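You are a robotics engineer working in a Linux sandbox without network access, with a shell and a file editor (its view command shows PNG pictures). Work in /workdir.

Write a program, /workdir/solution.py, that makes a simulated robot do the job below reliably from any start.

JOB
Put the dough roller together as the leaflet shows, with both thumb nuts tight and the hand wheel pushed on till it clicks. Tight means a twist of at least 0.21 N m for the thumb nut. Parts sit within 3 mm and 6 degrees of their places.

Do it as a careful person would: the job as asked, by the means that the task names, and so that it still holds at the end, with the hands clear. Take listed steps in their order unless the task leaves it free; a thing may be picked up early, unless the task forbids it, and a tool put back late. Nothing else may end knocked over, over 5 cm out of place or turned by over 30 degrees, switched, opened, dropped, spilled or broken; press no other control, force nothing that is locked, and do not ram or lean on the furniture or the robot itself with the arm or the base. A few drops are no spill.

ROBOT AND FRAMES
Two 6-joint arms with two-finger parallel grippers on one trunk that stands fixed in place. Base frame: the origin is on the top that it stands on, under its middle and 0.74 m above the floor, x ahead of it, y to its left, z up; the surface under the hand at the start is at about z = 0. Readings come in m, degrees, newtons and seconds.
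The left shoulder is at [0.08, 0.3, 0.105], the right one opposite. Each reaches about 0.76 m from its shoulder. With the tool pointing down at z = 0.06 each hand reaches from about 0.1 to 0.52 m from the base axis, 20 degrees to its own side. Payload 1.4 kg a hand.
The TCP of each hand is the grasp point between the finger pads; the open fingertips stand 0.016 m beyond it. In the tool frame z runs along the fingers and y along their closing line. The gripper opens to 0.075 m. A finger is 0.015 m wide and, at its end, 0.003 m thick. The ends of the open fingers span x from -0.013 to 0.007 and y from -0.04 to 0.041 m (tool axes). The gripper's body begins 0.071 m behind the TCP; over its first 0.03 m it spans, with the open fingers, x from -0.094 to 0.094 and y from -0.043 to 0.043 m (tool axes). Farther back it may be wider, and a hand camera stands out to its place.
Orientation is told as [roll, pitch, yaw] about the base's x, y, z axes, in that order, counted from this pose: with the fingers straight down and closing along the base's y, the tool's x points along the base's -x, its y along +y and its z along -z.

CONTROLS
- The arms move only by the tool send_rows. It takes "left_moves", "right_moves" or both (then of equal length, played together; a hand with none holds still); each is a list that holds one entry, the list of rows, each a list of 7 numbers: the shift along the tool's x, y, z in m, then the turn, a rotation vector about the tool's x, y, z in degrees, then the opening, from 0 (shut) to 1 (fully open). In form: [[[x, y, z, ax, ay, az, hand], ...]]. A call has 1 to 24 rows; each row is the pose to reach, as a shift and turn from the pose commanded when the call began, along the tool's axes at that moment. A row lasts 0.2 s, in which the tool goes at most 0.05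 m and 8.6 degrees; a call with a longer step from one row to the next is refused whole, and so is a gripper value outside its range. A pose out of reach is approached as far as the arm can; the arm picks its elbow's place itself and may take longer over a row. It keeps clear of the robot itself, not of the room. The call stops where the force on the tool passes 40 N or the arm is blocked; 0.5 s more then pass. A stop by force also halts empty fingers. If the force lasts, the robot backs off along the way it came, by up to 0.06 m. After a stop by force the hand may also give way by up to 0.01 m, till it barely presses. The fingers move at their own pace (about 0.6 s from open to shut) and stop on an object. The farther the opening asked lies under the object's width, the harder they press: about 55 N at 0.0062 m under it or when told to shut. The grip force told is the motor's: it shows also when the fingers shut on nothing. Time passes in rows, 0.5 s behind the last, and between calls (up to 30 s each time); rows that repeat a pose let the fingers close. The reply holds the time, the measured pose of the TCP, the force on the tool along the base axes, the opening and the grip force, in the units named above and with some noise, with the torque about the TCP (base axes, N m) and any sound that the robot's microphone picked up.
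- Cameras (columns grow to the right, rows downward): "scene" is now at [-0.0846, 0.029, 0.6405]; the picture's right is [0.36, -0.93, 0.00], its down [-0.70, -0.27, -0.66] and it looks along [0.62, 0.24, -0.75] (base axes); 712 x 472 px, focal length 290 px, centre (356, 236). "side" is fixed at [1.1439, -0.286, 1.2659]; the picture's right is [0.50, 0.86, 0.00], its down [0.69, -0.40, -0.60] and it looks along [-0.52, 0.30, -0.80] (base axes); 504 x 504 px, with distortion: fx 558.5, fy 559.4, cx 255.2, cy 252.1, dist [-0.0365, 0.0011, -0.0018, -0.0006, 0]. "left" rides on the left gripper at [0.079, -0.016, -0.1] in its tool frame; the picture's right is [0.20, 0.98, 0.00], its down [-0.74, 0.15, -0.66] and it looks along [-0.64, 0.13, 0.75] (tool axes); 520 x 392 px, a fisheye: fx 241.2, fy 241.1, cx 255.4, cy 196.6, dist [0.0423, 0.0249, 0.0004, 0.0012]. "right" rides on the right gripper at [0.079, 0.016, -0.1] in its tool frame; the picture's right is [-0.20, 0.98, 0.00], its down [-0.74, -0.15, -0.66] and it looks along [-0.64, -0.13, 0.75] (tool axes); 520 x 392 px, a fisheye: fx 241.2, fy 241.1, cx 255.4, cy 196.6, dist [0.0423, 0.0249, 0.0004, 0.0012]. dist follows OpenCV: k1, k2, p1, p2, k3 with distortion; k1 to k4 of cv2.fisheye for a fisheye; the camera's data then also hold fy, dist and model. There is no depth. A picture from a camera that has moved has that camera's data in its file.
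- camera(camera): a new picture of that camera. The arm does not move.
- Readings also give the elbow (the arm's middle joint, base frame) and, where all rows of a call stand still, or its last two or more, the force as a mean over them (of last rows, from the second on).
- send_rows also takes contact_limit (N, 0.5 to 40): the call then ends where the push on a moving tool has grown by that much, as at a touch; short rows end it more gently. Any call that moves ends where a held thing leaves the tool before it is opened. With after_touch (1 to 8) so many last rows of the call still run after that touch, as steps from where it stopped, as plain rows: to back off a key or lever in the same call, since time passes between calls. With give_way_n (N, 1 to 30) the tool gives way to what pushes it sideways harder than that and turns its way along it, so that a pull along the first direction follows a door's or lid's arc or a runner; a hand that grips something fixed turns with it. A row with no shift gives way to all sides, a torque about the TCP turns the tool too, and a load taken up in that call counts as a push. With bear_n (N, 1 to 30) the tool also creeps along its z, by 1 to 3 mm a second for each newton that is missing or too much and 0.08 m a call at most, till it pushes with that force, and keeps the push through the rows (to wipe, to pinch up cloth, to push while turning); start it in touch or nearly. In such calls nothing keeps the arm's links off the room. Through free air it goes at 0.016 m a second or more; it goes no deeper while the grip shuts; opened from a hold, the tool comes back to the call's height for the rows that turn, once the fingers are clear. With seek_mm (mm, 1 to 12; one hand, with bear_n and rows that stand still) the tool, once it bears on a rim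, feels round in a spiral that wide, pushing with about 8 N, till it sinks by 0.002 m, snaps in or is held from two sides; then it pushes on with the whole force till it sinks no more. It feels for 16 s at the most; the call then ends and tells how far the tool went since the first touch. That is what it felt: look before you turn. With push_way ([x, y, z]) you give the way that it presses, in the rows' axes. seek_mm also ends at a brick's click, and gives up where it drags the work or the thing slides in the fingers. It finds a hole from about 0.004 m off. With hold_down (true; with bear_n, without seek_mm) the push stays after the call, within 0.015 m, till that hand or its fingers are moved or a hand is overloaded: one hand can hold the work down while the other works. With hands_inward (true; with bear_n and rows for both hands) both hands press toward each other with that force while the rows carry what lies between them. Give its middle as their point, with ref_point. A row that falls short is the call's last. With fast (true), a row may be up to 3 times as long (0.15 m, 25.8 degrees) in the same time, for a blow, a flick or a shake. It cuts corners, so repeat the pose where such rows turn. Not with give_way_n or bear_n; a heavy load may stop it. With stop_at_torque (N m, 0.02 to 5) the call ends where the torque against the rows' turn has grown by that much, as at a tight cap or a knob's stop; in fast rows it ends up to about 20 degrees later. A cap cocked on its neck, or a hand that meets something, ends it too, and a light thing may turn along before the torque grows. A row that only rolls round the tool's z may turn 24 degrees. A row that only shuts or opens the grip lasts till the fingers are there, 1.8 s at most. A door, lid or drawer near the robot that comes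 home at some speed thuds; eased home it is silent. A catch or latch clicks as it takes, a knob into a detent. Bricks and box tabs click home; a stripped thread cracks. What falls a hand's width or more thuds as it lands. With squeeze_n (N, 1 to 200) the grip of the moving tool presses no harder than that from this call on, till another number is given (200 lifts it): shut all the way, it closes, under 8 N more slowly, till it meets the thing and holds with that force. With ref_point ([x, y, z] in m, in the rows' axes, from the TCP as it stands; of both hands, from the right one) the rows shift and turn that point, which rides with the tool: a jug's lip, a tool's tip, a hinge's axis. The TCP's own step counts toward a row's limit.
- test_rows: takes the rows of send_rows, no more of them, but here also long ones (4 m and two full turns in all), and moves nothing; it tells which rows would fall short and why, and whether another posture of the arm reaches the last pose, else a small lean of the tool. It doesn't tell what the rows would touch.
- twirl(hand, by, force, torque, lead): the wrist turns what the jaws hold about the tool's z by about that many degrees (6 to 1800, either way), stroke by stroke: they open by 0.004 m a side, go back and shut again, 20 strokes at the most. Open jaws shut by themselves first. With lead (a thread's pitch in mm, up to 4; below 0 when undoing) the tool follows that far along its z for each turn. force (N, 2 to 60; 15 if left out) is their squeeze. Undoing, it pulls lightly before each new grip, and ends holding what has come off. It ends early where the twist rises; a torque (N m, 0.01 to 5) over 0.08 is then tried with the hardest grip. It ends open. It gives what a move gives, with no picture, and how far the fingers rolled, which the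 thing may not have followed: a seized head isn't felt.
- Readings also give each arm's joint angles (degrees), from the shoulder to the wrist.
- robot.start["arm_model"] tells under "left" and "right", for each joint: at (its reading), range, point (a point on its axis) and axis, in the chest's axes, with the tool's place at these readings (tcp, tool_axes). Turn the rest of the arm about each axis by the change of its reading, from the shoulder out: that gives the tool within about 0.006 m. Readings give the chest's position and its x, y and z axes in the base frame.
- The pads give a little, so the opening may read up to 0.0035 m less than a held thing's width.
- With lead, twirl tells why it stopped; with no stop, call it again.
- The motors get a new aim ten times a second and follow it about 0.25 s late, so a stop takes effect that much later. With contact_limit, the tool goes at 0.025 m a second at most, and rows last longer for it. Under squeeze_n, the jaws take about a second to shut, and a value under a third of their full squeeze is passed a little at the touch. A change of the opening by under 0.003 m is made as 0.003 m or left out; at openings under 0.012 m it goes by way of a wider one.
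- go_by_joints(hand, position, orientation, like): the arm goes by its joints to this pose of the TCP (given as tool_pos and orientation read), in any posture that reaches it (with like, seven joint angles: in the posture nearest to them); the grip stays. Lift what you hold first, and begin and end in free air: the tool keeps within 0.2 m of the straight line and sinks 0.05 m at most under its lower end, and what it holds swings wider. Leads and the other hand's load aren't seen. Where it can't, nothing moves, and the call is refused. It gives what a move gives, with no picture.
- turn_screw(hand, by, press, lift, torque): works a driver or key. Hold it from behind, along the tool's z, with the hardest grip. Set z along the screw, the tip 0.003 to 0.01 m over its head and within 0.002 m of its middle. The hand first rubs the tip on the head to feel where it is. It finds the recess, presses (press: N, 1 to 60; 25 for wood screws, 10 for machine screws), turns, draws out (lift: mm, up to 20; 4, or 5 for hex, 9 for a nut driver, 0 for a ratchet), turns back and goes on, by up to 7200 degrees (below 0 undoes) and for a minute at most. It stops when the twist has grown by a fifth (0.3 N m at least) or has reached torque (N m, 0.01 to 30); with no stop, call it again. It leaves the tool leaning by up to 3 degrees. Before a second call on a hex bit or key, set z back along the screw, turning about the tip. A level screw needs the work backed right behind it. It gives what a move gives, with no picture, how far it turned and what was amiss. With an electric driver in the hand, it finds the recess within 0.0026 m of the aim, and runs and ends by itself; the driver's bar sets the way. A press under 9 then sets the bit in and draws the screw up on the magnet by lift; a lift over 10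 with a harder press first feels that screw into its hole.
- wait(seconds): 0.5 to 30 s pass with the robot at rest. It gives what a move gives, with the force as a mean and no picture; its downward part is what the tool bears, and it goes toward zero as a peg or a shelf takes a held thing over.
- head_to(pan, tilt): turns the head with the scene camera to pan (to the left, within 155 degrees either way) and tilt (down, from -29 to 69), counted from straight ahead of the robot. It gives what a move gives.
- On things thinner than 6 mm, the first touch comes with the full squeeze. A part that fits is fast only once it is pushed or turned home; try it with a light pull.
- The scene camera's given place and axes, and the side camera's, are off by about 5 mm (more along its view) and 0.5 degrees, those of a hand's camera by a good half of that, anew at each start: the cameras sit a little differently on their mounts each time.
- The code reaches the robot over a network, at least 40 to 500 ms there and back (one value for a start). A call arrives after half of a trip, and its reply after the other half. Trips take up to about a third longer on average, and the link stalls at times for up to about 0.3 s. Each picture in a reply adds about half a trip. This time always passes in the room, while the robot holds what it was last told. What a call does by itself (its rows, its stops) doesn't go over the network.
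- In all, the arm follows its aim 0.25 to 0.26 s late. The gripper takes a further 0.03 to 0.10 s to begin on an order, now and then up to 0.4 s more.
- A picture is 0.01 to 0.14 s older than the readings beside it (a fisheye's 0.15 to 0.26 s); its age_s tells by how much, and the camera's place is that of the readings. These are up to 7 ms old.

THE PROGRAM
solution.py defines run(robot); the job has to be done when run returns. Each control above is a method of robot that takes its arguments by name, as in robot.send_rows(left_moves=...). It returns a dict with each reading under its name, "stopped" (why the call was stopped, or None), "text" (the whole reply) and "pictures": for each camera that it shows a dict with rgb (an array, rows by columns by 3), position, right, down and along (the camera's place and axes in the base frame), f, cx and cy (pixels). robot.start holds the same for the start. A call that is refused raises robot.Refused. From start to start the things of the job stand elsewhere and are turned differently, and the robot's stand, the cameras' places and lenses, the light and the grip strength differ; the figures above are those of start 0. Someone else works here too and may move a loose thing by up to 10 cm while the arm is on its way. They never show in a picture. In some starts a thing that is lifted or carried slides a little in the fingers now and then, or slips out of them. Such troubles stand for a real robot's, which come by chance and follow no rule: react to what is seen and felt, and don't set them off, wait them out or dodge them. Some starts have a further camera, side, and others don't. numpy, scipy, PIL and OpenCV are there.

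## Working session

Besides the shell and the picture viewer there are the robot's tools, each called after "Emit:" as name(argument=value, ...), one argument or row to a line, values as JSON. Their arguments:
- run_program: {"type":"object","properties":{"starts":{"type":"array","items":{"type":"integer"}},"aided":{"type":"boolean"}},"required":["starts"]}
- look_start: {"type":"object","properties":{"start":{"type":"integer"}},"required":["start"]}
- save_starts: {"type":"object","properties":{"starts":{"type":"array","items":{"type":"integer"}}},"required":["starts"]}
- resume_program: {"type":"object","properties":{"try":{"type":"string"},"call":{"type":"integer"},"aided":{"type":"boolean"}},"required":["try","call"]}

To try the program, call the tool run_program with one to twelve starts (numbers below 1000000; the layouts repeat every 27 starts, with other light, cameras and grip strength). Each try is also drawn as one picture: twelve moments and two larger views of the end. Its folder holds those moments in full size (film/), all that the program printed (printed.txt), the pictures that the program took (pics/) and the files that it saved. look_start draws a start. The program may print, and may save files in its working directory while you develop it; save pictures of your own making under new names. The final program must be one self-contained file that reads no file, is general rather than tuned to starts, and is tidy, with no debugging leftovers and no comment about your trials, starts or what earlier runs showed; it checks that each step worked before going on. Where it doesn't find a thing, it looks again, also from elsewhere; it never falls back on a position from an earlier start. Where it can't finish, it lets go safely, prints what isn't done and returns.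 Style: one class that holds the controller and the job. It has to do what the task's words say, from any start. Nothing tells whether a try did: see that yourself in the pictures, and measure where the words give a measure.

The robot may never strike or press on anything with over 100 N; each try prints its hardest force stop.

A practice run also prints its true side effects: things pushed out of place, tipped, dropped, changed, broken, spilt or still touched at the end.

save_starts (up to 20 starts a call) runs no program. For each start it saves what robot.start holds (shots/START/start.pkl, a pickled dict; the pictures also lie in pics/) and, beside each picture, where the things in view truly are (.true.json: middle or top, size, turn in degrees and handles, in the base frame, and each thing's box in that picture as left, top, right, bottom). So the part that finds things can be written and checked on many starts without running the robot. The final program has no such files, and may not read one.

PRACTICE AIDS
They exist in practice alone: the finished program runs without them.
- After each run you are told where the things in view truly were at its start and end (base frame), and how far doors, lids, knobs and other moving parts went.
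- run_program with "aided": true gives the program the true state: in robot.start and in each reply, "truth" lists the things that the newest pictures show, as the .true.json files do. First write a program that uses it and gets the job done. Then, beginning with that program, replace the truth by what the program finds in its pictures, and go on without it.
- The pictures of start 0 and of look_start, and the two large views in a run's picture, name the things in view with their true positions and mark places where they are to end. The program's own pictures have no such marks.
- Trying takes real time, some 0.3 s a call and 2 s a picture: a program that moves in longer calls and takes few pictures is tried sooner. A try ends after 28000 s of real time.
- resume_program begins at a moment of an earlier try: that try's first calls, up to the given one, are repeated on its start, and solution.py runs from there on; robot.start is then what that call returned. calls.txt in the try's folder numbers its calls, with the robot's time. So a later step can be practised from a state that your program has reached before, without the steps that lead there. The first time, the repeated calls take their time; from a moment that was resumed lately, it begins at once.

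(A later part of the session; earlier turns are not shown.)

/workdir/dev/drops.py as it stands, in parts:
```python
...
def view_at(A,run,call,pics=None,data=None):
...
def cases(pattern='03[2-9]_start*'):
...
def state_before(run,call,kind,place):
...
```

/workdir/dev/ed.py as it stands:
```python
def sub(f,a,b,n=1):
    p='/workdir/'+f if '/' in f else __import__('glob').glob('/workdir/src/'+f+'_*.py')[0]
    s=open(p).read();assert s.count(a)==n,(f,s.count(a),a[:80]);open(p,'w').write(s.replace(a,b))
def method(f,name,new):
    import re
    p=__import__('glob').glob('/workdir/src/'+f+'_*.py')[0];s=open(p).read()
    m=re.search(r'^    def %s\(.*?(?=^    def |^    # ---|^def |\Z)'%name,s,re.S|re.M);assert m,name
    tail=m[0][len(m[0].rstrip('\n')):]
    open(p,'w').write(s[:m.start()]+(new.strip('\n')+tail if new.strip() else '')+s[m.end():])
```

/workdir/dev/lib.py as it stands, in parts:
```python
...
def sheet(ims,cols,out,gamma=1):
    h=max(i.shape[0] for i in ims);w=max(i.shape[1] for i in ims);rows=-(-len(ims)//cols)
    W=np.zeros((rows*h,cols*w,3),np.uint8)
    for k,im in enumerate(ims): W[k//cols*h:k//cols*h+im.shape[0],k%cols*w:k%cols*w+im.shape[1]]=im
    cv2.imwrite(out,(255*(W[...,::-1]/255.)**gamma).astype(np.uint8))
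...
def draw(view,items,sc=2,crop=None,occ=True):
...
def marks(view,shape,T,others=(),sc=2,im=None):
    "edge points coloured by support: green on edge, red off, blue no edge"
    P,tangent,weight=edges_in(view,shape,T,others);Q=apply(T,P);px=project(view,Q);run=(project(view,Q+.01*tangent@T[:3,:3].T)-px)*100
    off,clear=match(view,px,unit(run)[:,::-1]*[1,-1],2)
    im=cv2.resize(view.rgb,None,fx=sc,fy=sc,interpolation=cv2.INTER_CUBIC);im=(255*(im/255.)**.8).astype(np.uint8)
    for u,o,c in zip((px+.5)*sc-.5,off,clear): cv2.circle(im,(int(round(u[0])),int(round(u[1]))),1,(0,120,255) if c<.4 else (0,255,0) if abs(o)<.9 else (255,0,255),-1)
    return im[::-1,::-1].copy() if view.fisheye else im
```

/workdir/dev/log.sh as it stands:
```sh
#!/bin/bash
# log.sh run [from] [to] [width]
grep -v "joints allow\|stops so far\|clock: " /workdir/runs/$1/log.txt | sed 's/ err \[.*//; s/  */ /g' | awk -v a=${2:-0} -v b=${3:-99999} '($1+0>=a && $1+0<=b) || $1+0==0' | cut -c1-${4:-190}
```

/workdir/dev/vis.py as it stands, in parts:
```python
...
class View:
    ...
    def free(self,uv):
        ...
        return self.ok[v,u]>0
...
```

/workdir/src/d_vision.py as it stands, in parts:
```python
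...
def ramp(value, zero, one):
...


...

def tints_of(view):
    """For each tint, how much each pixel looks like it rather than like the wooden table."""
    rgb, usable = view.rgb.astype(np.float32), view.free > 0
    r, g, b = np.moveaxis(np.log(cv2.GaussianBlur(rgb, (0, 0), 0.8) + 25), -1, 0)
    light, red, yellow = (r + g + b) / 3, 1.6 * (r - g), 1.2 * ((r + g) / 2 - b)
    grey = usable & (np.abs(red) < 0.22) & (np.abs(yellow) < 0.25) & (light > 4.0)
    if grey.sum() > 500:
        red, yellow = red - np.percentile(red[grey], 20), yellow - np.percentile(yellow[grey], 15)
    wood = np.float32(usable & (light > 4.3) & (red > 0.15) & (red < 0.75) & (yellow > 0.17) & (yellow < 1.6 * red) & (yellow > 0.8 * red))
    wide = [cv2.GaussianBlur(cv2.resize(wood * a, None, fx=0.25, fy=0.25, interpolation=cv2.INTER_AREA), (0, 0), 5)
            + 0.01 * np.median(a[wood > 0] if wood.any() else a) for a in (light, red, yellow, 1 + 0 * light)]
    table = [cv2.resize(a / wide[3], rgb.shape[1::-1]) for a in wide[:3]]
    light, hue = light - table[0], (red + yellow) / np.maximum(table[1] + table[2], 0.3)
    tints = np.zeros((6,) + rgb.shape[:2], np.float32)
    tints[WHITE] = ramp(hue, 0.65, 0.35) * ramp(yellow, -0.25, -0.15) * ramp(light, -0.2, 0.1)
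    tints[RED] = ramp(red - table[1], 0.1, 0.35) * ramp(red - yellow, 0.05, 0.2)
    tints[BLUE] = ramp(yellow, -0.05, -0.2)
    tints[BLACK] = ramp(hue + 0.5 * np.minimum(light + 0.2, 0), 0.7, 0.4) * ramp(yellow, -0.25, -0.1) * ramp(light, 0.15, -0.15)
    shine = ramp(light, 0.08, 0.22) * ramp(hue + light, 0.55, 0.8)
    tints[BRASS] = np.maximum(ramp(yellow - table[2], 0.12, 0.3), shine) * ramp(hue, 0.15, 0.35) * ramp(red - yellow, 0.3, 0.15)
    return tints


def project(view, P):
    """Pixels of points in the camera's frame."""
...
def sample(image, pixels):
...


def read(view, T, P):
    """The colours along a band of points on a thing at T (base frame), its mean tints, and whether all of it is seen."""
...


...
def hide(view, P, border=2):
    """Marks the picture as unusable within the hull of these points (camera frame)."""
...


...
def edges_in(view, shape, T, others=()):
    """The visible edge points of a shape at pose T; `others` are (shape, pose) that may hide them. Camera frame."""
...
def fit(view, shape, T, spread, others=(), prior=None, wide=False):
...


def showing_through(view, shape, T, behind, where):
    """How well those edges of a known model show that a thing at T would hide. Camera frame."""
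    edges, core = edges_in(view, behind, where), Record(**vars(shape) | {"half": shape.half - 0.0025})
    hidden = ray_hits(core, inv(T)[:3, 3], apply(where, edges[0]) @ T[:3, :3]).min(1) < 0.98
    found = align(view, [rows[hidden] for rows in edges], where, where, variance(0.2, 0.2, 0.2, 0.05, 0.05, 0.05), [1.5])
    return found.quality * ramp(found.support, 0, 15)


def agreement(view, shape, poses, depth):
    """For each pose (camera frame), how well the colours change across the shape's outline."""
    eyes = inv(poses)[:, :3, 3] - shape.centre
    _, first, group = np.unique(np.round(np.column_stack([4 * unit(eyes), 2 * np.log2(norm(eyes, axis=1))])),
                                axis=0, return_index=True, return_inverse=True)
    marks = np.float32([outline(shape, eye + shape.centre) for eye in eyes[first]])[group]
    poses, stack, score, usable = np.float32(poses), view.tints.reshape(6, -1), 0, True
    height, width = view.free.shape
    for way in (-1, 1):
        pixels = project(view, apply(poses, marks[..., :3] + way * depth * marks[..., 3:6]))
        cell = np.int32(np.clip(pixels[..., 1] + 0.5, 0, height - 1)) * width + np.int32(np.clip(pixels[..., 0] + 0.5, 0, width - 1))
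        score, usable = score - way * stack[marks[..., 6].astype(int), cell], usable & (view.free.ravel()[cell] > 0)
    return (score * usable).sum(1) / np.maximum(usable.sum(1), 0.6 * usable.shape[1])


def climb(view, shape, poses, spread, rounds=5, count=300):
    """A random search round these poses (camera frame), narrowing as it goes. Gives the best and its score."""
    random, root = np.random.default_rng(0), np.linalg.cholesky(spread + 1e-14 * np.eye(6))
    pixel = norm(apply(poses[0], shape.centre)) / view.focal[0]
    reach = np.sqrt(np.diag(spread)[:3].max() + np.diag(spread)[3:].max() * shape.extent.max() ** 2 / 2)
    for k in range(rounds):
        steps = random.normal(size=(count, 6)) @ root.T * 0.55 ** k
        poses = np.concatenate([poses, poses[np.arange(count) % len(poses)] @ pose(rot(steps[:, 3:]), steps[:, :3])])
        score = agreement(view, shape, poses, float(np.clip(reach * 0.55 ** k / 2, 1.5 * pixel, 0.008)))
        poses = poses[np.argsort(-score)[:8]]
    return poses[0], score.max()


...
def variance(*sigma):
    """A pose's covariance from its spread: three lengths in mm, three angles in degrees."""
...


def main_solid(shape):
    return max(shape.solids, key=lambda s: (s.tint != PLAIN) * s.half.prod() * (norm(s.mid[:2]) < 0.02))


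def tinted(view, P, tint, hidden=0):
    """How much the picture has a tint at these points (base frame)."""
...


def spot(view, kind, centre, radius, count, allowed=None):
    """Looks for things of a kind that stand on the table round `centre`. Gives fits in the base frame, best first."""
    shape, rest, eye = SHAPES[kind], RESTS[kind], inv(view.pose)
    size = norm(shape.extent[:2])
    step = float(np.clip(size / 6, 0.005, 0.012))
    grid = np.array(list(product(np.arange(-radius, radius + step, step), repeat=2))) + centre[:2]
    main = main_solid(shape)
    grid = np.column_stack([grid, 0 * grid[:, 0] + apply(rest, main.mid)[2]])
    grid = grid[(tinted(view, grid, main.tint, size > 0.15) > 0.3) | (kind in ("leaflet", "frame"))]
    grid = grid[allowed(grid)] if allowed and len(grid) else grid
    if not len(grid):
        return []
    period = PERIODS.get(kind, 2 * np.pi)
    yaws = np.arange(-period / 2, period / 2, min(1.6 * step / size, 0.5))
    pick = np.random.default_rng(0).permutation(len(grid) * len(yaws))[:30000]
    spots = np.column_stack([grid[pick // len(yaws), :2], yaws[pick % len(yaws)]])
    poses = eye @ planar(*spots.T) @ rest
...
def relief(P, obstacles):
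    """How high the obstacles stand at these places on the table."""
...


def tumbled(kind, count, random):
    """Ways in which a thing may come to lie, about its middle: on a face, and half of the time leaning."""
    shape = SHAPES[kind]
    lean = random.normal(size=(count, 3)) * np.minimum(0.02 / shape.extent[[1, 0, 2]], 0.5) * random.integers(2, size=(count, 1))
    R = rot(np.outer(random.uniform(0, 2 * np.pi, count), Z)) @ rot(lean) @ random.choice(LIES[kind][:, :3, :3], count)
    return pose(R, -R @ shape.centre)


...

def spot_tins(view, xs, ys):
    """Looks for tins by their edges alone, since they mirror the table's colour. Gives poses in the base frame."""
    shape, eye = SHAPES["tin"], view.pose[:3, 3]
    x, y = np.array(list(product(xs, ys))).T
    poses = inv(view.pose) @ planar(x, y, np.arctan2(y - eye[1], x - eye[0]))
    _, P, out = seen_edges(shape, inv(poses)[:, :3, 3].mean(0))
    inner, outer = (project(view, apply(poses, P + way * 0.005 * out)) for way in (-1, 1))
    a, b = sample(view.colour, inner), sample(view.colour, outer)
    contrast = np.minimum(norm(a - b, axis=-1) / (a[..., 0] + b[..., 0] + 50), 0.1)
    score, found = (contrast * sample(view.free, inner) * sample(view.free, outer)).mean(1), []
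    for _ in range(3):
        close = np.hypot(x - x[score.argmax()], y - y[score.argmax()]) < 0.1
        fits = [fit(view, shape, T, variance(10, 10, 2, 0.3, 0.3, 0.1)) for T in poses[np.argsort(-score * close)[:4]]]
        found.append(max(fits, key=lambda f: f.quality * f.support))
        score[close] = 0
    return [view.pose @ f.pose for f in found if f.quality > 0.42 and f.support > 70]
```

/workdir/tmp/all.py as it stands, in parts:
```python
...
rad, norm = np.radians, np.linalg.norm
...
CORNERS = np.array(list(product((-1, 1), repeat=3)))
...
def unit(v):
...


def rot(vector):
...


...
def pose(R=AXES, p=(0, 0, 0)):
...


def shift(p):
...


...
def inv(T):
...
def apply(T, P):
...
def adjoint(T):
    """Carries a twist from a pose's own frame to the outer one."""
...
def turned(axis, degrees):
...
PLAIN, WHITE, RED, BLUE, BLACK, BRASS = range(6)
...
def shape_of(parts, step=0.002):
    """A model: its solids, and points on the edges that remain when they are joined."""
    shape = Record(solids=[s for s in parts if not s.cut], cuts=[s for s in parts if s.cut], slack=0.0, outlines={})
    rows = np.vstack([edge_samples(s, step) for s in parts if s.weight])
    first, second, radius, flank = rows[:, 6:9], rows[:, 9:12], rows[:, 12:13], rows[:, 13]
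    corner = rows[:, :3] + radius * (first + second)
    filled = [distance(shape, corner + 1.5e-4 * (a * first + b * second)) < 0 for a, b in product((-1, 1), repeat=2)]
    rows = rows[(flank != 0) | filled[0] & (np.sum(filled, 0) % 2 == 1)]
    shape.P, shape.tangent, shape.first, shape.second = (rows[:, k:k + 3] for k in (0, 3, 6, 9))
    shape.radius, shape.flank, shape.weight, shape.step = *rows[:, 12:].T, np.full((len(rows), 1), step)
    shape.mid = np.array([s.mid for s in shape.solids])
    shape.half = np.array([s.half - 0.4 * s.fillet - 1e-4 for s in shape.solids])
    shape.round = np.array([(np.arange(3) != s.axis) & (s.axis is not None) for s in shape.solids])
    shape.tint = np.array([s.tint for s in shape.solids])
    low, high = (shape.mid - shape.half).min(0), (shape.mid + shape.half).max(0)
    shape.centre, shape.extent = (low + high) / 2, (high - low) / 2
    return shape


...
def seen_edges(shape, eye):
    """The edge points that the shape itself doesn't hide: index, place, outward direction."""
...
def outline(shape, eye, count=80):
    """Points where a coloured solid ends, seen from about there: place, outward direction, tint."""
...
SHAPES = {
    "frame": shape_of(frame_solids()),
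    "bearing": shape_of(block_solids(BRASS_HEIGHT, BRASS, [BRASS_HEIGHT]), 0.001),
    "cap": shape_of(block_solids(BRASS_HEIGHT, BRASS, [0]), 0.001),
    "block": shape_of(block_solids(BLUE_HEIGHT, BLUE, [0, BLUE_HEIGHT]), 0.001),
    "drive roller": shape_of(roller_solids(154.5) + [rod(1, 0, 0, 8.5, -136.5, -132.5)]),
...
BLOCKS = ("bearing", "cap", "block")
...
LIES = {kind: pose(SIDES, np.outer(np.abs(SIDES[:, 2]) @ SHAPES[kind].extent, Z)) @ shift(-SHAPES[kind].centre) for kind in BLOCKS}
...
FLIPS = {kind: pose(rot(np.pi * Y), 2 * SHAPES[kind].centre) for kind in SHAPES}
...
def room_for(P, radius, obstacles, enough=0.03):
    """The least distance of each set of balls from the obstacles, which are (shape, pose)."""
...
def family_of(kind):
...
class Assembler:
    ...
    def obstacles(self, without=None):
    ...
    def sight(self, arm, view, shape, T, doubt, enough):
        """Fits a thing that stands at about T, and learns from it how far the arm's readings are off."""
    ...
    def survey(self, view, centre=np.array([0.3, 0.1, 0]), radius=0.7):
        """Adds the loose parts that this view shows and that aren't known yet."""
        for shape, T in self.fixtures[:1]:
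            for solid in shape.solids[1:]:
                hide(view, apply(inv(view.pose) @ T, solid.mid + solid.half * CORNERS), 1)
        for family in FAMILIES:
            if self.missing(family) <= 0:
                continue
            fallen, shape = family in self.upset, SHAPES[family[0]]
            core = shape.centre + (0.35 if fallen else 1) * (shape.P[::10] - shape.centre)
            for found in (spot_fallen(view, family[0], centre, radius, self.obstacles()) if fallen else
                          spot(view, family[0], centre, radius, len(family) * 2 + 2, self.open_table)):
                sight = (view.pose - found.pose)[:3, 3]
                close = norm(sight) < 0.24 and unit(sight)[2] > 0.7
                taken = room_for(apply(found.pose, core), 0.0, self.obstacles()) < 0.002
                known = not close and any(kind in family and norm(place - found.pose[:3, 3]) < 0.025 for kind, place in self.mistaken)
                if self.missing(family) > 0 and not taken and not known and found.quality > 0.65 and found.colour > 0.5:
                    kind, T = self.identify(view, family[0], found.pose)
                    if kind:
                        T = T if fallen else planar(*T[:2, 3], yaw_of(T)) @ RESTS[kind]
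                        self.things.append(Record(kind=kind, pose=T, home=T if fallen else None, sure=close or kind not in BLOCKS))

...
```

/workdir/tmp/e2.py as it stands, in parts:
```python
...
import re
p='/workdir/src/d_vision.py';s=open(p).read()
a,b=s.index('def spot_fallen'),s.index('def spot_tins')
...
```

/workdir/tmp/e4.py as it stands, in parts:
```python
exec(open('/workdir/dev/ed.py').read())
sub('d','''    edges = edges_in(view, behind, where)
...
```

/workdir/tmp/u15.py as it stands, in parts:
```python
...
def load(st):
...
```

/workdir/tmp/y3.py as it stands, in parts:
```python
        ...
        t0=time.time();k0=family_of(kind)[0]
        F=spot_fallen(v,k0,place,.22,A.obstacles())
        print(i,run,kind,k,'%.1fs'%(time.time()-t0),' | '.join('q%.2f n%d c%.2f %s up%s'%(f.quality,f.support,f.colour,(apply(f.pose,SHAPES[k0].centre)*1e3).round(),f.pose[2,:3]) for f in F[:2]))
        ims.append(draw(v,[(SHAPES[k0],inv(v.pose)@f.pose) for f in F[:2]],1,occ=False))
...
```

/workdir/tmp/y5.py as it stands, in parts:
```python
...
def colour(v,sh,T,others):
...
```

```bash
cd /workdir; cat > tmp/e5.py <<'E'
exec(open('/workdir/dev/ed.py').read())
p='/workdir/src/d_vision.py';s=open(p).read()
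a,b=s.index('def tumbled'),s.index('def spot_tins')
s=s[:a]+'''def tumbled(view, kind, centre, radius, obstacles, count=150000):
    """Random poses in which a thing rests on the table or on the obstacles where the picture has its tint, and how steadily."""
    shape, random, steps = SHAPES[kind], np.random.default_rng(0), np.arange(-radius, radius, 0.004)
    grid = np.array(list(product(steps + centre[0], steps + centre[1], [0])))
    ground = np.float32(relief(grid, obstacles)).reshape(len(steps), -1)
    heights = np.linspace(ground, cv2.dilate(ground, np.ones([int(shape.extent.max() / 0.002)] * 2)), 5) + 0.012
    likely = tinted(view, grid + heights.reshape(5, -1, 1) * Z, shape.main.tint).max(0) > 0.3
    weight = (likely + 1e-9) / (1 + (2 * norm((grid - centre)[:, :2], axis=1) / radius) ** 2) ** 2
    lean = random.normal(size=(count, 3)) * np.minimum(0.02 / shape.extent[[1, 0, 2]], 0.5) * random.integers(2, size=(count, 3))
    R = rot(np.outer(random.uniform(0, 2 * np.pi, count), Z)) @ rot(lean) @ random.choice(LIES[kind][:, :3, :3], count)
    places, P = random.choice(grid, count, p=weight / weight.sum()), shape.P[::len(shape.P) // 40] - shape.centre
    P = np.float32(P) @ np.float32(R).swapaxes(1, 2)
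    sunk = sample(ground, (P + (places - grid[0])[:, None])[..., 1::-1] / 0.004) - P[..., 2]
    propped = np.min([np.where(P @ way > 0, sunk, -1).max(1) for way in turned(Z, range(0, 360, 60))[:, :3, 0]], 0)
    return pose(R, places + np.outer(sunk.max(1), Z) - R @ shape.centre), ramp(sunk.max(1) - propped, 0.02, 0.003)


def spot_fallen(view, kind, centre, radius, obstacles, assembly):
    """Looks for things of a kind that may lie anyhow. Gives fits in the base frame, best first."""
    view = Record(**vars(view) | {"tints": tints_of(view, 21)})
    shape, eye, found = SHAPES[kind], inv(view.pose), []
    poses, steady = tumbled(view, kind, centre, radius, obstacles)
    inside = tinted(view, apply(poses, shape.main.mid + 0.7 * shape.main.half * CORNERS), shape.main.tint, 0.5).mean(1)
    few = np.argsort(-inside - 0.25 * steady)[:30000]
    poses = eye @ poses[few]
    score = np.concatenate([agreement(view, shape, part, 0.004, True) for part in np.split(poses, 10)]) * (0.7 + 0.3 * steady[few])
    middles, screens = apply(poses, shape.centre[None])[:, 0], [(other, eye @ T) for other, T in obstacles]
    about, turn = adjoint(shift(shape.centre)), np.minimum(0.3 / shape.extent[[1, 0, 1]], 12)
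    spread = about @ variance(4, 4, 4, *turn) @ about.T

    def fitted(T):
        found = fit(view, shape, T, spread, screens)
        found.colour = agreement(view, shape, found.pose[None], 0.002, True)[0]
        if found.quality > 0.5:
            found.quality -= 0.5 * max(showing_through(view, shape, found.pose, assembly) - 0.2, 0)
        found.merit = found.quality * ramp(found.support, 0, 40) + found.colour / 2
        return found

    while len(found) < 6 and score.max() > 0.2:
        close = norm(np.cross(middles, unit(middles[score.argmax()])), axis=1) < 0.03
        tries, left = [], np.where(close, score, -1)
        while len(tries) < 16 and left.max() > 0.6 * score.max():
            T = poses[left.argmax()]
            tries += [fitted(T), fitted(climb(view, shape, T[None], spread, 4, 150, True)[0])]
            left[(np.abs((poses[:, :3, :3] * T[:3, :3]).sum(1)) > np.cos(rad(2 * turn.min()))).all(1)
                 & (norm(middles - middles[left.argmax()], axis=1) < 0.012)] = -1
        T = max(tries, key=lambda f: f.merit).pose
        found.append(max(fitted(T), fitted(T @ FLIPS[kind]), key=lambda f: f.merit))
        found[-1].pose = view.pose @ found[-1].pose
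        score[close] = -1
    return sorted(found, key=lambda f: -f.merit)


'''+s[b:]
open(p,'w').write(s)
sub('d','''def main_solid(shape):
    return max(shape.solids, key=lambda s: (s.tint != PLAIN) * s.half.prod() * (norm(s.mid[:2]) < 0.02))


''','')
sub('d','''    main = main_solid(shape)
    grid = np.column_stack([grid, 0 * grid[:, 0] + apply(rest, main.mid)[2]])
    grid = grid[(tinted(view, grid, main.tint,''','''    grid = np.column_stack([grid, 0 * grid[:, 0] + apply(rest, shape.main.mid)[2]])
    grid = grid[(tinted(view, grid, shape.main.tint,''')
sub('b','''    low, high = (shape.mid''','''    shape.main = max(shape.solids, key=lambda s: (s.tint != PLAIN) * s.half.prod() * (norm(s.mid[:2]) < 0.02))
    low, high = (shape.mid''')
sub('d','''def tints_of(view):
    """For each tint, how much each pixel looks like it rather than like the wooden table."""''','''def tints_of(view, halo=None):
    """For each tint, how much each pixel looks like it rather than like the wooden table.

    Brass is yellow or shines; with a halo, a shine counts only within so many pixels round something yellow."""''')
sub('d','''    shine = ramp(light, 0.08, 0.22) * ramp(hue + light, 0.55, 0.8)
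    tints[BRASS] = np.maximum(ramp(yellow - table[2], 0.12, 0.3), shine)''','''    gold, shine = ramp(yellow - table[2], 0.12, 0.3), ramp(light, 0.08, 0.22) * ramp(hue + light, 0.55, 0.8)
    if halo:
        near = cv2.dilate(cv2.erode(gold * ramp(yellow - red, -0.05, 0.1), np.ones((2, 2))), np.ones((halo, halo)))
        gold, shine = gold * near, shine * near
    tints[BRASS] = np.maximum(gold, shine)''')
sub('d','''def showing_through(view, shape, T, behind, where):
    """How well those edges of a known model show that a thing at T would hide. Camera frame."""
    edges, core = edges_in(view, behind, where), Record''','''def showing_through(view, shape, T, assembly):
    """How well those edges of the assembly (its shape and pose) show that a thing at T (camera frame) would hide."""
    where = inv(view.pose) @ assembly[1]
    edges, core = edges_in(view, assembly[0], where), Record''')
sub('d','''def agreement(view, shape, poses, depth):
    """For each pose (camera frame), how well the colours change across the shape's outline."""''','''def agreement(view, shape, poses, depth, shades=False):
    """For each pose (camera frame), how well the shape's tints end at its outline, or at least their shades change."""''')
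sub('d','''    poses, stack, score, usable = np.float32(poses), view.tints.reshape(6, -1), 0, True
    height, width = view.free.shape
    for way in (-1, 1):
        pixels = project(view, apply(poses, marks[..., :3] + way * depth * marks[..., 3:6]))
        cell = np.int32(np.clip(pixels[..., 1] + 0.5, 0, height - 1)) * width + np.int32(np.clip(pixels[..., 0] + 0.5, 0, width - 1))
        score, usable = score - way * stack[marks[..., 6].astype(int), cell], usable & (view.free.ravel()[cell] > 0)
    return (score * usable).sum(1)''','''    pixels = np.array([project(view, apply(np.float32(poses), marks[..., :3] + way * depth * marks[..., 3:6])) for way in (-1, 1)])
    row, column = (np.int32(np.clip(pixels[..., 1 - k] + 0.5, 0, view.free.shape[k] - 1)) for k in (0, 1))
    (inner, outer), usable = view.tints[marks[..., 6].astype(int), row, column], view.free[row, column].all(0)
    if shades:
        outer = outer * ramp(np.ptp(np.log(view.colour[row, column, 0] + 25), axis=0), 0.15, 0.04)
    return ((inner - outer) * usable).sum(1)''')
sub('d','def climb(view, shape, poses, spread, rounds=5, count=300):','def climb(view, shape, poses, spread, rounds=5, count=300, shades=False):')
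sub('d','1.5 * pixel, 0.008)))','1.5 * pixel, 0.008)), shades)')
sub('g','centre, radius, self.obstacles()) if','centre, radius, self.obstacles(), (self.built, self.frame)) if')
sub('tmp/y3.py','A.obstacles())','A.obstacles(),(A.built,A.frame))')
E
python3 tmp/e5.py; python3 tmp/y3.py 3 9 21 44 40
```

```text
3 033_start63 plate 884 4.4s q0.74 n122 c0.80 [576. 288. 171.] up[ 0.3   0.01 -0.95] | q0.59 n138 c0.81 [528. 235.  35.] up[-0.56  0.02 -0.83]
3 033_start63 plate 886 3.6s q0.54 n136 c0.74 [532. 213.  30.] up[ 0.49 -0.01 -0.87] | q0.48 n312 c0.77 [484. 189.  88.] up[ 0.04 -0.03  1.  ]
9 036_start78 bearing 29 2.6s q0.52 n46 c0.58 [360. 428.  32.] up[-0.04  0.75 -0.66] | q0.67 n32 c0.35 [477. 513.  16.] up[-0.54  0.66  0.53]
9 036_start78 bearing 31 2.2s q0.62 n78 c0.57 [362. 434.  48.] up[ 0.4  -0.92 -0.04] | q0.48 n57 c0.38 [369. 439.  62.] up[ 0.12  0.82 -0.55]
9 036_start78 bearing 33 1.7s q0.65 n75 c0.74 [355. 434.  27.] up[-0.1  -0.94  0.33] | q0.56 n23 c0.32 [470. 462.  42.] up[-0.52  0.78  0.33]
21 036_start81 cap 292 2.2s q0.89 n155 c0.87 [375.  67.  18.] up[-0.42  0.03 -0.91] | q0.56 n49 c0.83 [357. -42.  18.] up[ 0.18 -0.83 -0.53]
21 036_start81 cap 294 2.4s q0.87 n146 c0.92 [376.  67.  17.] up[ 0.4  -0.03 -0.91] | q0.53 n68 c0.66 [348. -27.  37.] up[ 0.56 -0.01 -0.83]
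21 036_start81 cap 299 1.6s q0.52 n66 c0.69 [376.  73.  19.] up[-0.27  0.96  0.06] | q0.56 n90 c0.44 [394. 338. 166.] up[-0.97 -0.26 -0.02]
44 036_start88 bearing 32 2.9s q0.72 n97 c0.54 [464. 296.  29.] up[ 0.05  0.74 -0.67] | q0.95 n33 c0.02 [372. 397.  86.] up[-0.89 -0.45  0.01]
44 036_start88 bearing 36 1.9s q0.59 n70 c0.93 [450.  59.  15.] up[ 0.53 -0.16 -0.84] | q0.26 n19 c0.46 [430.  88.  25.] up[-0.36  0.18  0.92]
44 036_start88 bearing 41 2.8s q0.47 n68 c0.98 [444.  72.  40.] up[-0.78  0.47 -0.41] | q0.44 n77 c0.93 [449.  66.  27.] up[ 0.68 -0.51  0.54]
40 036_start85 cap 306 1.7s q0.00 n0 c0.71 [465. 101.  89.] up[0.11 0.41 0.9 ] | q0.00 n0 c0.57 [520.  93.  61.] up[-0.34  0.48 -0.81]
40 036_start85 cap 310 3.0s q0.76 n35 c0.81 [219. 303.  14.] up[0.2  0.93 0.3 ] | q0.50 n82 c0.88 [347. 279.  97.] up[ 0.02 -0.91  0.41]
```

```bash
cd /workdir; cat > tmp/y7.py <<'E'
exec(open('/workdir/dev/drops.py').read())
np.set_printoptions(precision=2)
C=pickle.load(open('tmp/cases.pkl','rb'))
ims=[]
for a in sys.argv[1:]:
    i,k=map(int,a.split(':'))
    run,call,kind,place,ks=C[i];A,t=state_before(run,call,kind,place)
    arm,v=view_at(A,run,k)
    if arm: print(A.sight(arm,v,A.built,A.frame,variance(.05,.05,.05,.01,.01,.01),.55) is not None)
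    k0=family_of(kind)[0]
    F=spot_fallen(v,k0,place,.22,A.obstacles(),(A.built,A.frame))
    print(i,run,kind,k,' | '.join('q%.2f n%d c%.2f %s up%s'%(f.quality,f.support,f.colour,(apply(inv(A.frame)@f.pose,SHAPES[k0].centre)*1e3).round(),f.pose[2,:3]) for f in F[:2]))
    im=draw(v,[(SHAPES[k0],inv(v.pose)@F[0].pose),(A.built,inv(v.pose)@A.frame)],4,25);f=500/max(im.shape);ims.append(cv2.resize(im,None,fx=f,fy=f,interpolation=cv2.INTER_AREA))
sheet(ims,3,'tmp/m.png')
E
python3 tmp/y7.py 3:886 44:36 44:41
```

```text
True
3 033_start63 plate 886 q0.56 n141 c0.83 [117.   3.  24.] up[ 0.45  0.01 -0.89] | q0.52 n150 c0.81 [232. -75. 134.] up[-0.3   0.    0.95]
True
44 036_start88 bearing 36 q0.59 n70 c0.93 [ 16. -33.  15.] up[ 0.53 -0.16 -0.84] | q0.26 n19 c0.46 [-7. -5. 25.] up[-0.36  0.18  0.92]
True
44 036_start88 bearing 41 q0.53 n77 c0.79 [  3. -26.  26.] up[ 0.9  -0.36  0.24] | q0.45 n78 c0.93 [ 15. -26.  26.] up[ 0.68 -0.49  0.55]
```

View /workdir/tmp/m.png

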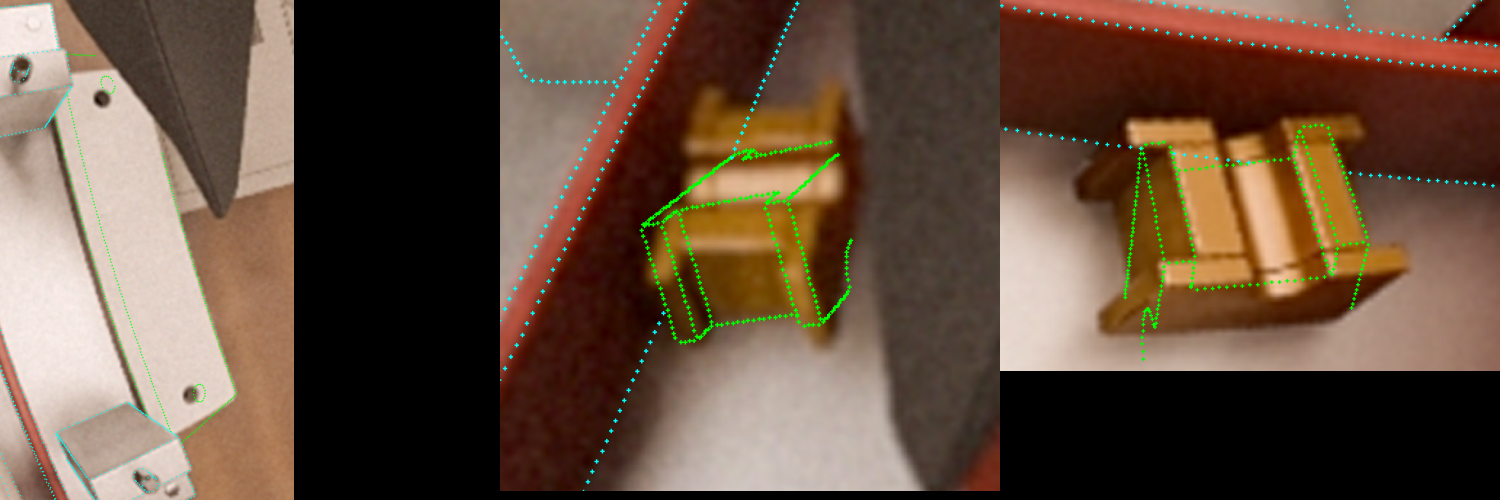

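```bash
cd /workdir; cat > tmp/e6.py <<'E'
exec(open('/workdir/dev/ed.py').read())
sub('d','''    P = np.float32(P) @ np.float32(R).swapaxes(1, 2)
    sunk = sample(ground, (P + (places''','''    P, within = np.float32([P, np.clip(P, 0.004 - shape.extent, shape.extent - 0.004)])[:, None] @ np.float32(R).swapaxes(1, 2)
    sunk = sample(ground, (within + (places''')
sub('d','''    shape, eye, found = SHAPES[kind], inv(view.pose), []
    poses, steady''','''    shape, eye, shades, found = SHAPES[kind], inv(view.pose), kind not in BLOCKS, []
    poses, steady''')
sub('d','0.004, True)','0.004, shades)');sub('d','0.002, True)','0.002, shades)');sub('d','150, True)','150, shades)')
E
python3 tmp/e6.py; python3 tmp/y7.py 3:886 44:36 44:41 3:884 40:310 21:299
```

```text
True
3 033_start63 plate 886 q0.91 n110 c0.69 [ 68. -41.   1.] up[-0.03 -0.06  1.  ] | q0.94 n217 c0.55 [118.  -0.  10.] up[ 0.16  0.   -0.99]
True
44 036_start88 bearing 36 q0.85 n84 c0.61 [ 17. -34.  16.] up[0.04 0.   1.  ]
True
44 036_start88 bearing 41 q0.90 n163 c0.76 [ 18. -34.  16.] up[-0.02  0.    1.  ] | q0.70 n102 c0.27 [-19. 205.  27.] up[ 0.73 -0.61  0.3 ]
True
3 033_start63 plate 884 q0.81 n119 c0.63 [119.  -5.   5.] up[ 0.14 -0.   -0.99] | q0.85 n57 c0.32 [ 66. -36.  17.] up[-0.34 -0.02 -0.94]
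False
40 036_start85 cap 310 q0.93 n233 c0.87 [ -3. 107. 139.] up[ 0.39 -0.49  0.78] | q0.72 n53 c0.48 [-199.  119.   26.] up[-0.73 -0.47  0.5 ]
True
21 036_start81 cap 299 q0.55 n63 c0.68 [ -45. -186.   31.] up[0.15 0.99 0.07]
```

View /workdir/tmp/m.png

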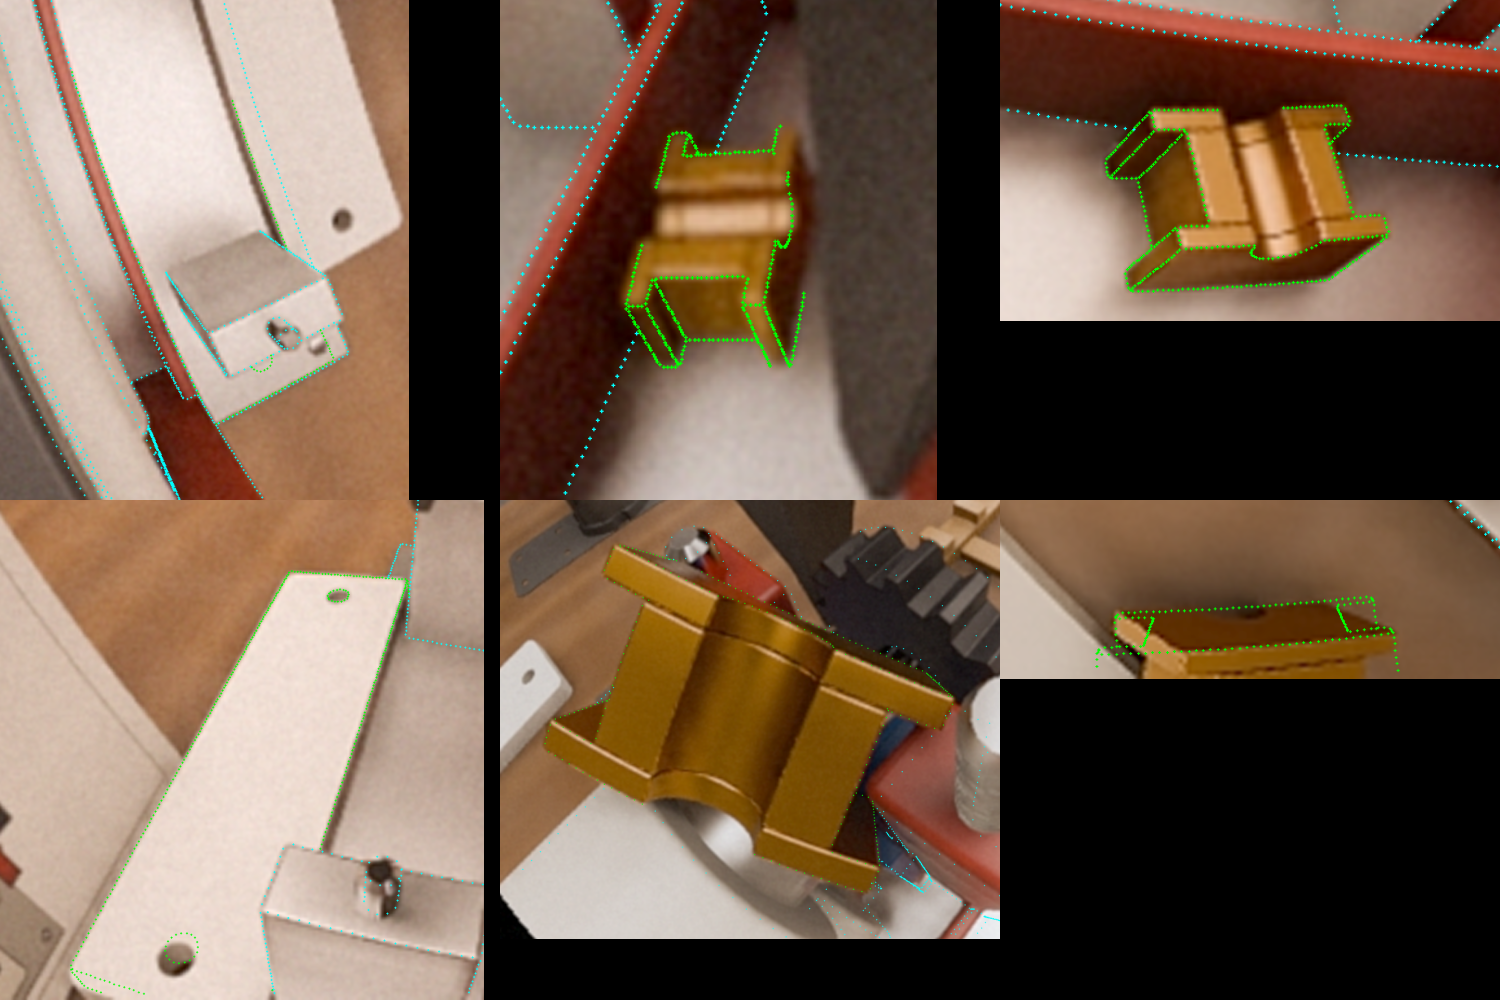

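```bash
cd /workdir; cat > tmp/e7.py <<'E'
exec(open('/workdir/dev/ed.py').read())
sub('d','''        found = fit(view, shape, T, spread, screens)
        found.colour = agreement(view, shape, found.pose[None], 0.002, shades)[0]
        if found.quality > 0.5:
            found.quality -= 0.5 * max(showing_through(view, shape, found.pose, assembly) - 0.2, 0)
        found.merit = found.quality * ramp(found.support, 0, 40) + found.colour / 2
        return found
''','''        """A fit, which counts for less if little of it is seen, if it sticks in something, or if it hides nothing."""
        found = fit(view, shape, T, spread, screens)
        found.colour = agreement(view, shape, found.pose[None], 0.002, shades)[0]
        if found.quality > 0.55:
            P = apply(view.pose @ found.pose, shape.P[::3])
            share = len(edges_in(view, shape, found.pose, screens)[0]) / len(seen_edges(shape, inv(found.pose)[:3, 3])[0])
            found.quality *= (ramp(share, -0.4, 0.7) * ramp(min(room_for(P, 0.0, obstacles), P[:, 2].min() / 2), -0.02, -0.003)
                              * ramp(showing_through(view, shape, found.pose, assembly), 1.5, 0.3))
        found.merit = found.quality + found.colour / 2
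        return found
''')
sub('tmp/y3.py',"print(i,run,kind,k,'%.1fs'%(time.time()-t0),","print(i,run[-2:],kind,k,")
sub('tmp/y3.py',"for f in F[:2]))","for j,f in enumerate(F[:3]) if j==0 or f.quality>.62 and f.colour>.4))")
E
python3 tmp/e7.py; (python3 tmp/y3.py $(seq 0 21) > tmp/o1.txt 2>&1 & python3 tmp/y3.py $(seq 22 44) > tmp/o2.txt 2>&1; wait); cat tmp/o1.txt tmp/o2.txt | sed 's/  */ /g; s/\. / /g; s/\.\]/]/g'
```

```text
0 56 bearing 37 q0.93 n132 c0.77 [206 -86 8] up[-0.1 -0.07 -0.99] | q0.99 n108 c0.64 [306 -32 11] up[-0.02 0 1 ]
1 56 cap 631 q0.92 n151 c0.94 [ 405 -199 9] up[0.01 0 1 ]
2 57 block 130 q0.91 n270 c0.99 [113 10 15] up[ 0.04 -1 -0.01]
3 63 plate 884 q0.58 n148 c0.80 [531 214 33] up[-0.55 -0.02 0.83]
3 63 plate 886 q0.94 n217 c0.53 [537 187 10] up[ 0.16 -0 0.99] | q0.67 n120 c0.48 [537 167 15] up[ 0.2 -0.01 0.98]
4 63 plate 921 q0.71 n321 c1.00 [247 171 6] up[ 0.03 -0 -1 ] | q0.68 n186 c0.83 [246 211 6] up[ 0.03 -0 1 ]
5 76 cap 244 q0.60 n54 c0.47 [ 420 -190 24] up[-0.55 -0.83 -0.06]
6 77 cap 210 q0.91 n138 c0.95 [ 302 -156 12] up[ 0.02 -0.02 -1 ] | q0.93 n148 c0.82 [186 16 17] up[-0.01 0.05 -1 ]
7 77 bridge 272 q0.54 n313 c0.50 [357 706 12] up[-0.21 0 0.98]
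7 77 bridge 275 q0.78 n397 c0.70 [380 701 10] up[ 0.05 -0.01 1 ]
7 77 bridge 278 q0.74 n542 c0.63 [380 700 13] up[-0.01 -0 1 ]
8 77 plate 671 q0.89 n323 c1.00 [ 541 -149 2] up[ 0.01 -0.01 -1 ] | q0.62 n240 c0.78 [ 505 -148 1] up[ 0.01 0.03 -1 ]
9 78 bearing 29 q0.54 n55 c0.63 [356 438 18] up[ 0.03 -0.69 -0.72]
9 78 bearing 31 q0.54 n61 c0.51 [360 432 27] up[-0.91 -0.04 0.41]
9 78 bearing 33 q0.66 n54 c0.70 [355 438 16] up[-0.05 0.94 -0.33]
10 78 bearing 685 q0.88 n172 c0.89 [220 148 10] up[0.02 0.01 1 ]
10 78 bearing 687 q0.86 n132 c0.87 [221 148 11] up[-0.03 0 1 ]
10 78 bearing 690 q0.89 n159 c0.73 [220 148 12] up[-0.04 0.01 1 ]
11 78 block 764 q0.84 n183 c0.91 [284 48 15] up[ 0 -1 0.01]
12 78 block 778 q0.59 n40 c0.47 [254 28 30] up[-0.59 -0.46 0.66]
13 78 block 821 q0.75 n142 c0.88 [283 38 14] up[-0.01 1 -0.03]
13 78 block 823 q0.98 n142 c1.00 [284 38 14] up[-0.06 1 -0 ]
14 78 cap 1038 q0.88 n80 c0.61 [357 69 63] up[ 0.02 -0.12 0.99]
14 78 cap 1040 q0.66 n45 c0.51 [361 65 65] up[-0.01 -0.22 0.98]
14 78 cap 1045 q0.35 n25 c0.40 [ 378 -114 24] up[0.52 0.11 0.85]
15 79 bearing 47 q0.87 n113 c0.98 [434 -76 12] up[0.03 0.01 1 ] | q0.78 n137 c0.50 [306 -40 12] up[-0.25 0.97 0.02] | q0.62 n59 c0.41 [ 357 -181 23] up[ 0.75 -0.66 0.08]
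16 79 bearing 120 q0.94 n170 c0.87 [232 -21 10] up[0.02 0.02 1 ]
17 79 block 221 
17 79 block 226 
17 79 block 228 
18 79 bridge 402 q0.39 n27 c0.33 [557 11 53] up[-0.62 -0.28 0.73]
18 79 bridge 407 q0.54 n284 c0.28 [473 200 126] up[ 0.01 -0.32 0.95]
18 79 bridge 412 q0.58 n138 c0.58 [370 6 144] up[0.05 0.25 0.97]
19 81 bearing 68 q0.65 n84 c0.60 [359 -35 16] up[ 0.01 0.59 -0.81]
19 81 bearing 70 q0.76 n16 c0.21 [520 170 21] up[-0.48 -0.88 0 ]
19 81 bearing 72 q0.85 n189 c0.71 [308 104 15] up[ 0.24 -0.03 0.97]
20 81 block 186 q0.92 n136 c0.93 [242 75 24] up[ 0.01 -0.01 -1 ]
21 81 cap 292 q0.89 n155 c0.74 [375 67 18] up[-0.42 0.03 -0.91]
21 81 cap 294 q0.89 n149 c0.70 [376 67 18] up[ 0.4 -0.03 -0.91]
21 81 cap 299 q0.55 n63 c0.68 [369 70 31] up[0.15 0.99 0.07]
22 82 bearing 35 q1.00 n153 c0.92 [250 46 9] up[-0 -0.02 -1 ] | q0.71 n105 c0.60 [ 320 -102 15] up[ 0 0.03 -1 ]
23 82 bearing 103 q0.90 n142 c0.80 [ 363 -223 16] up[-0 0.99 -0.13]
24 82 block 243 q0.53 n54 c0.28 [427 414 40] up[-0.3 -0.01 -0.95]
24 82 block 246 q0.74 n128 c0.90 [452 453 23] up[ 0.01 -0 -1 ]
24 82 block 248 q0.83 n163 c0.97 [449 454 24] up[ 0 -0.01 -1 ]
25 82 block 299 q0.89 n186 c0.90 [259 175 24] up[ 0 -0.01 -1 ]
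26 82 cap 380 q0.94 n154 c0.65 [382 37 14] up[0.01 0.27 0.96] | q0.63 n72 c0.53 [ 409 -113 19] up[-0.4 0.92 0.01]
27 82 bridge 460 q0.81 n787 c0.74 [377 701 12] up[ 0.01 -0 1 ]
28 82 plate 702 q0.75 n262 c0.75 [348 -77 4] up[-0 0 -1] | q0.67 n214 c0.61 [304 -91 -3] up[-0.04 0 1 ]
29 82 plate 753 q0.91 n288 c1.00 [150 143 35] up[ 0.05 0.31 -0.95] | q0.80 n279 c0.86 [119 178 48] up[0.01 0.31 0.95]
30 83 bridge 306 q0.50 n345 c0.48 [414 305 64] up[-0.88 -0 0.47]
30 83 bridge 308 q0.53 n285 c0.41 [450 211 15] up[0.48 0.09 0.87]
30 83 bridge 310 q0.52 n237 c0.42 [388 284 69] up[-0.2 0.12 0.97]
31 84 bearing 61 q0.82 n143 c0.84 [ 541 -217 10] up[0 0.06 1 ]
32 84 block 149 q0.52 n45 c0.21 [619 104 35] up[-0 -0.36 0.93]
32 84 block 151 q0.73 n166 c0.84 [349 398 12] up[ 0.02 1 -0.01]
32 84 block 153 q0.63 n117 c0.92 [348 396 16] up[ 0.03 -1 0 ]
33 84 block 200 q0.84 n182 c0.85 [157 265 12] up[0.02 1 0.01]
33 84 block 204 q0.97 n224 c1.00 [157 265 14] up[ 0.01 -1 0.04]
34 84 cap 320 q0.90 n98 c0.09 [358 115 101] up[-0.85 -0.53 -0.01]
35 84 bridge 440 q0.47 n150 c0.38 [383 212 155] up[ 0.41 -0.02 -0.91]
35 84 bridge 442 q0.51 n39 c0.74 [590 388 107] up[ 0.2 -0.01 0.98]
35 84 bridge 448 q0.58 n373 c0.58 [385 230 145] up[0.11 0.02 0.99]
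36 85 bearing 35 q0.88 n116 c0.57 [503 264 15] up[-0.02 -0.02 1 ]
36 85 bearing 38 q0.70 n103 c0.64 [507 261 10] up[ 0.34 0.01 -0.94]
37 85 bearing 77 q0.93 n156 c0.75 [280 314 16] up[0.17 0.06 0.98]
38 85 block 157 q0.85 n223 c0.94 [271 76 16] up[0.01 1 0.03]
39 85 block 219 q0.83 n168 c0.97 [ 365 -275 18] up[0 1 0.03]
40 85 cap 306 q0.30 n53 c0.38 [388 307 148] up[ 0.28 -0.89 0.36]
40 85 cap 310 q0.69 n68 c0.63 [201 294 24] up[0.09 0.94 0.33]
41 86 bearing 62 q0.59 n60 c0.50 [326 31 34] up[-0.89 0.38 0.27]
41 86 bearing 64 q0.57 n68 c0.74 [324 27 29] up[-0.11 0.25 -0.96]
41 86 bearing 69 q0.78 n120 c0.94 [325 19 13] up[ 0.03 -0.05 -1 ]
42 86 block 218 q0.93 n156 c0.97 [370 -15 22] up[-0 -0.01 1 ]
43 86 cap 281 q0.50 n79 c0.72 [304 372 147] up[0.03 0.89 0.45]
43 86 cap 283 q0.55 n58 c0.57 [131 483 22] up[ 0.52 0.85 -0.1 ]
43 86 cap 285 q0.66 n152 c0.57 [298 371 145] up[-0.92 0.17 -0.34]
44 88 bearing 32 q0.68 n86 c0.45 [463 303 17] up[-0.01 -0.91 -0.4 ]
44 88 bearing 36 q0.85 n84 c0.61 [451 57 16] up[0.04 0 1 ]
44 88 bearing 41 q0.90 n163 c0.76 [452 57 16] up[-0.02 0 1 ]
```

```bash
cd /workdir; python3 tmp/y3.py 5 12 34 14 17 > /dev/null; python3 -c "
import cv2;i=cv2.imread('tmp/m.png');cv2.imwrite('tmp/m.png',cv2.resize(i,None,fx=.8,fy=.8,interpolation=cv2.INTER_AREA))"; for a in "033_start76 241 250" "036_start78 775 790" "036_start84 317 330" "036_start78 1035 1075" "036_start79 215 240"; do dev/log.sh $a 130 | grep "known\|confirm\|pick \|search" | sed 's/known.* \([^ ]*\)$/known \1/'; echo; done
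```

```text
 244 known cap(258,-206)
 244 pick right cap at [ 258.62 -206.44 -1.56] yaw 2 merit -2.50 z [-0.34 0. -0.94] up [-0.01 -0.02 1. ] stop (array([0.2 , 0.02])
 246 confirm True cap True [ 256.8 -205.49 -1.56] up [-0.02 -0.04 1. ]

 778 known blo
 778 pick left block at [106.76 -37.99 2.17] yaw 54 merit -1.36 z [-0.77 0. -0.64] up [0.01 0.01 1. ] stop None
 783 confirm True block True [106.77 -42.1 2.24] up [-0.03 -0. 1. ]

 320 known beari(410,271)
 320 pick left cap at [ 368.25 -129.71 0.05] yaw -25 merit -3.33 z [ 0.42 0. -0.91] up [-0. 0.09 1. ] stop None
 322 confirm True cap True [ 368.94 -130.11 0.28] up [0.02 0.02 1. ]

1045 search ('bearing', 'cap')

 228 search ('block',)
 233 known beari(302,-185)
 236 confirm True block True [ 640.38 -251.35 13.53] up [0.05 1. 0.01]
 236 pick right block at [ 640.38 -251.35 13.53] yaw 33 merit -4.73 z [-0. -0.71 0.71] up [0.05 1. 0.01] stop (array([0.23, 0.16])
 239 confirm True block True [ 643.16 -247.9 13.27] up [ 0.02 1. -0. ]
```

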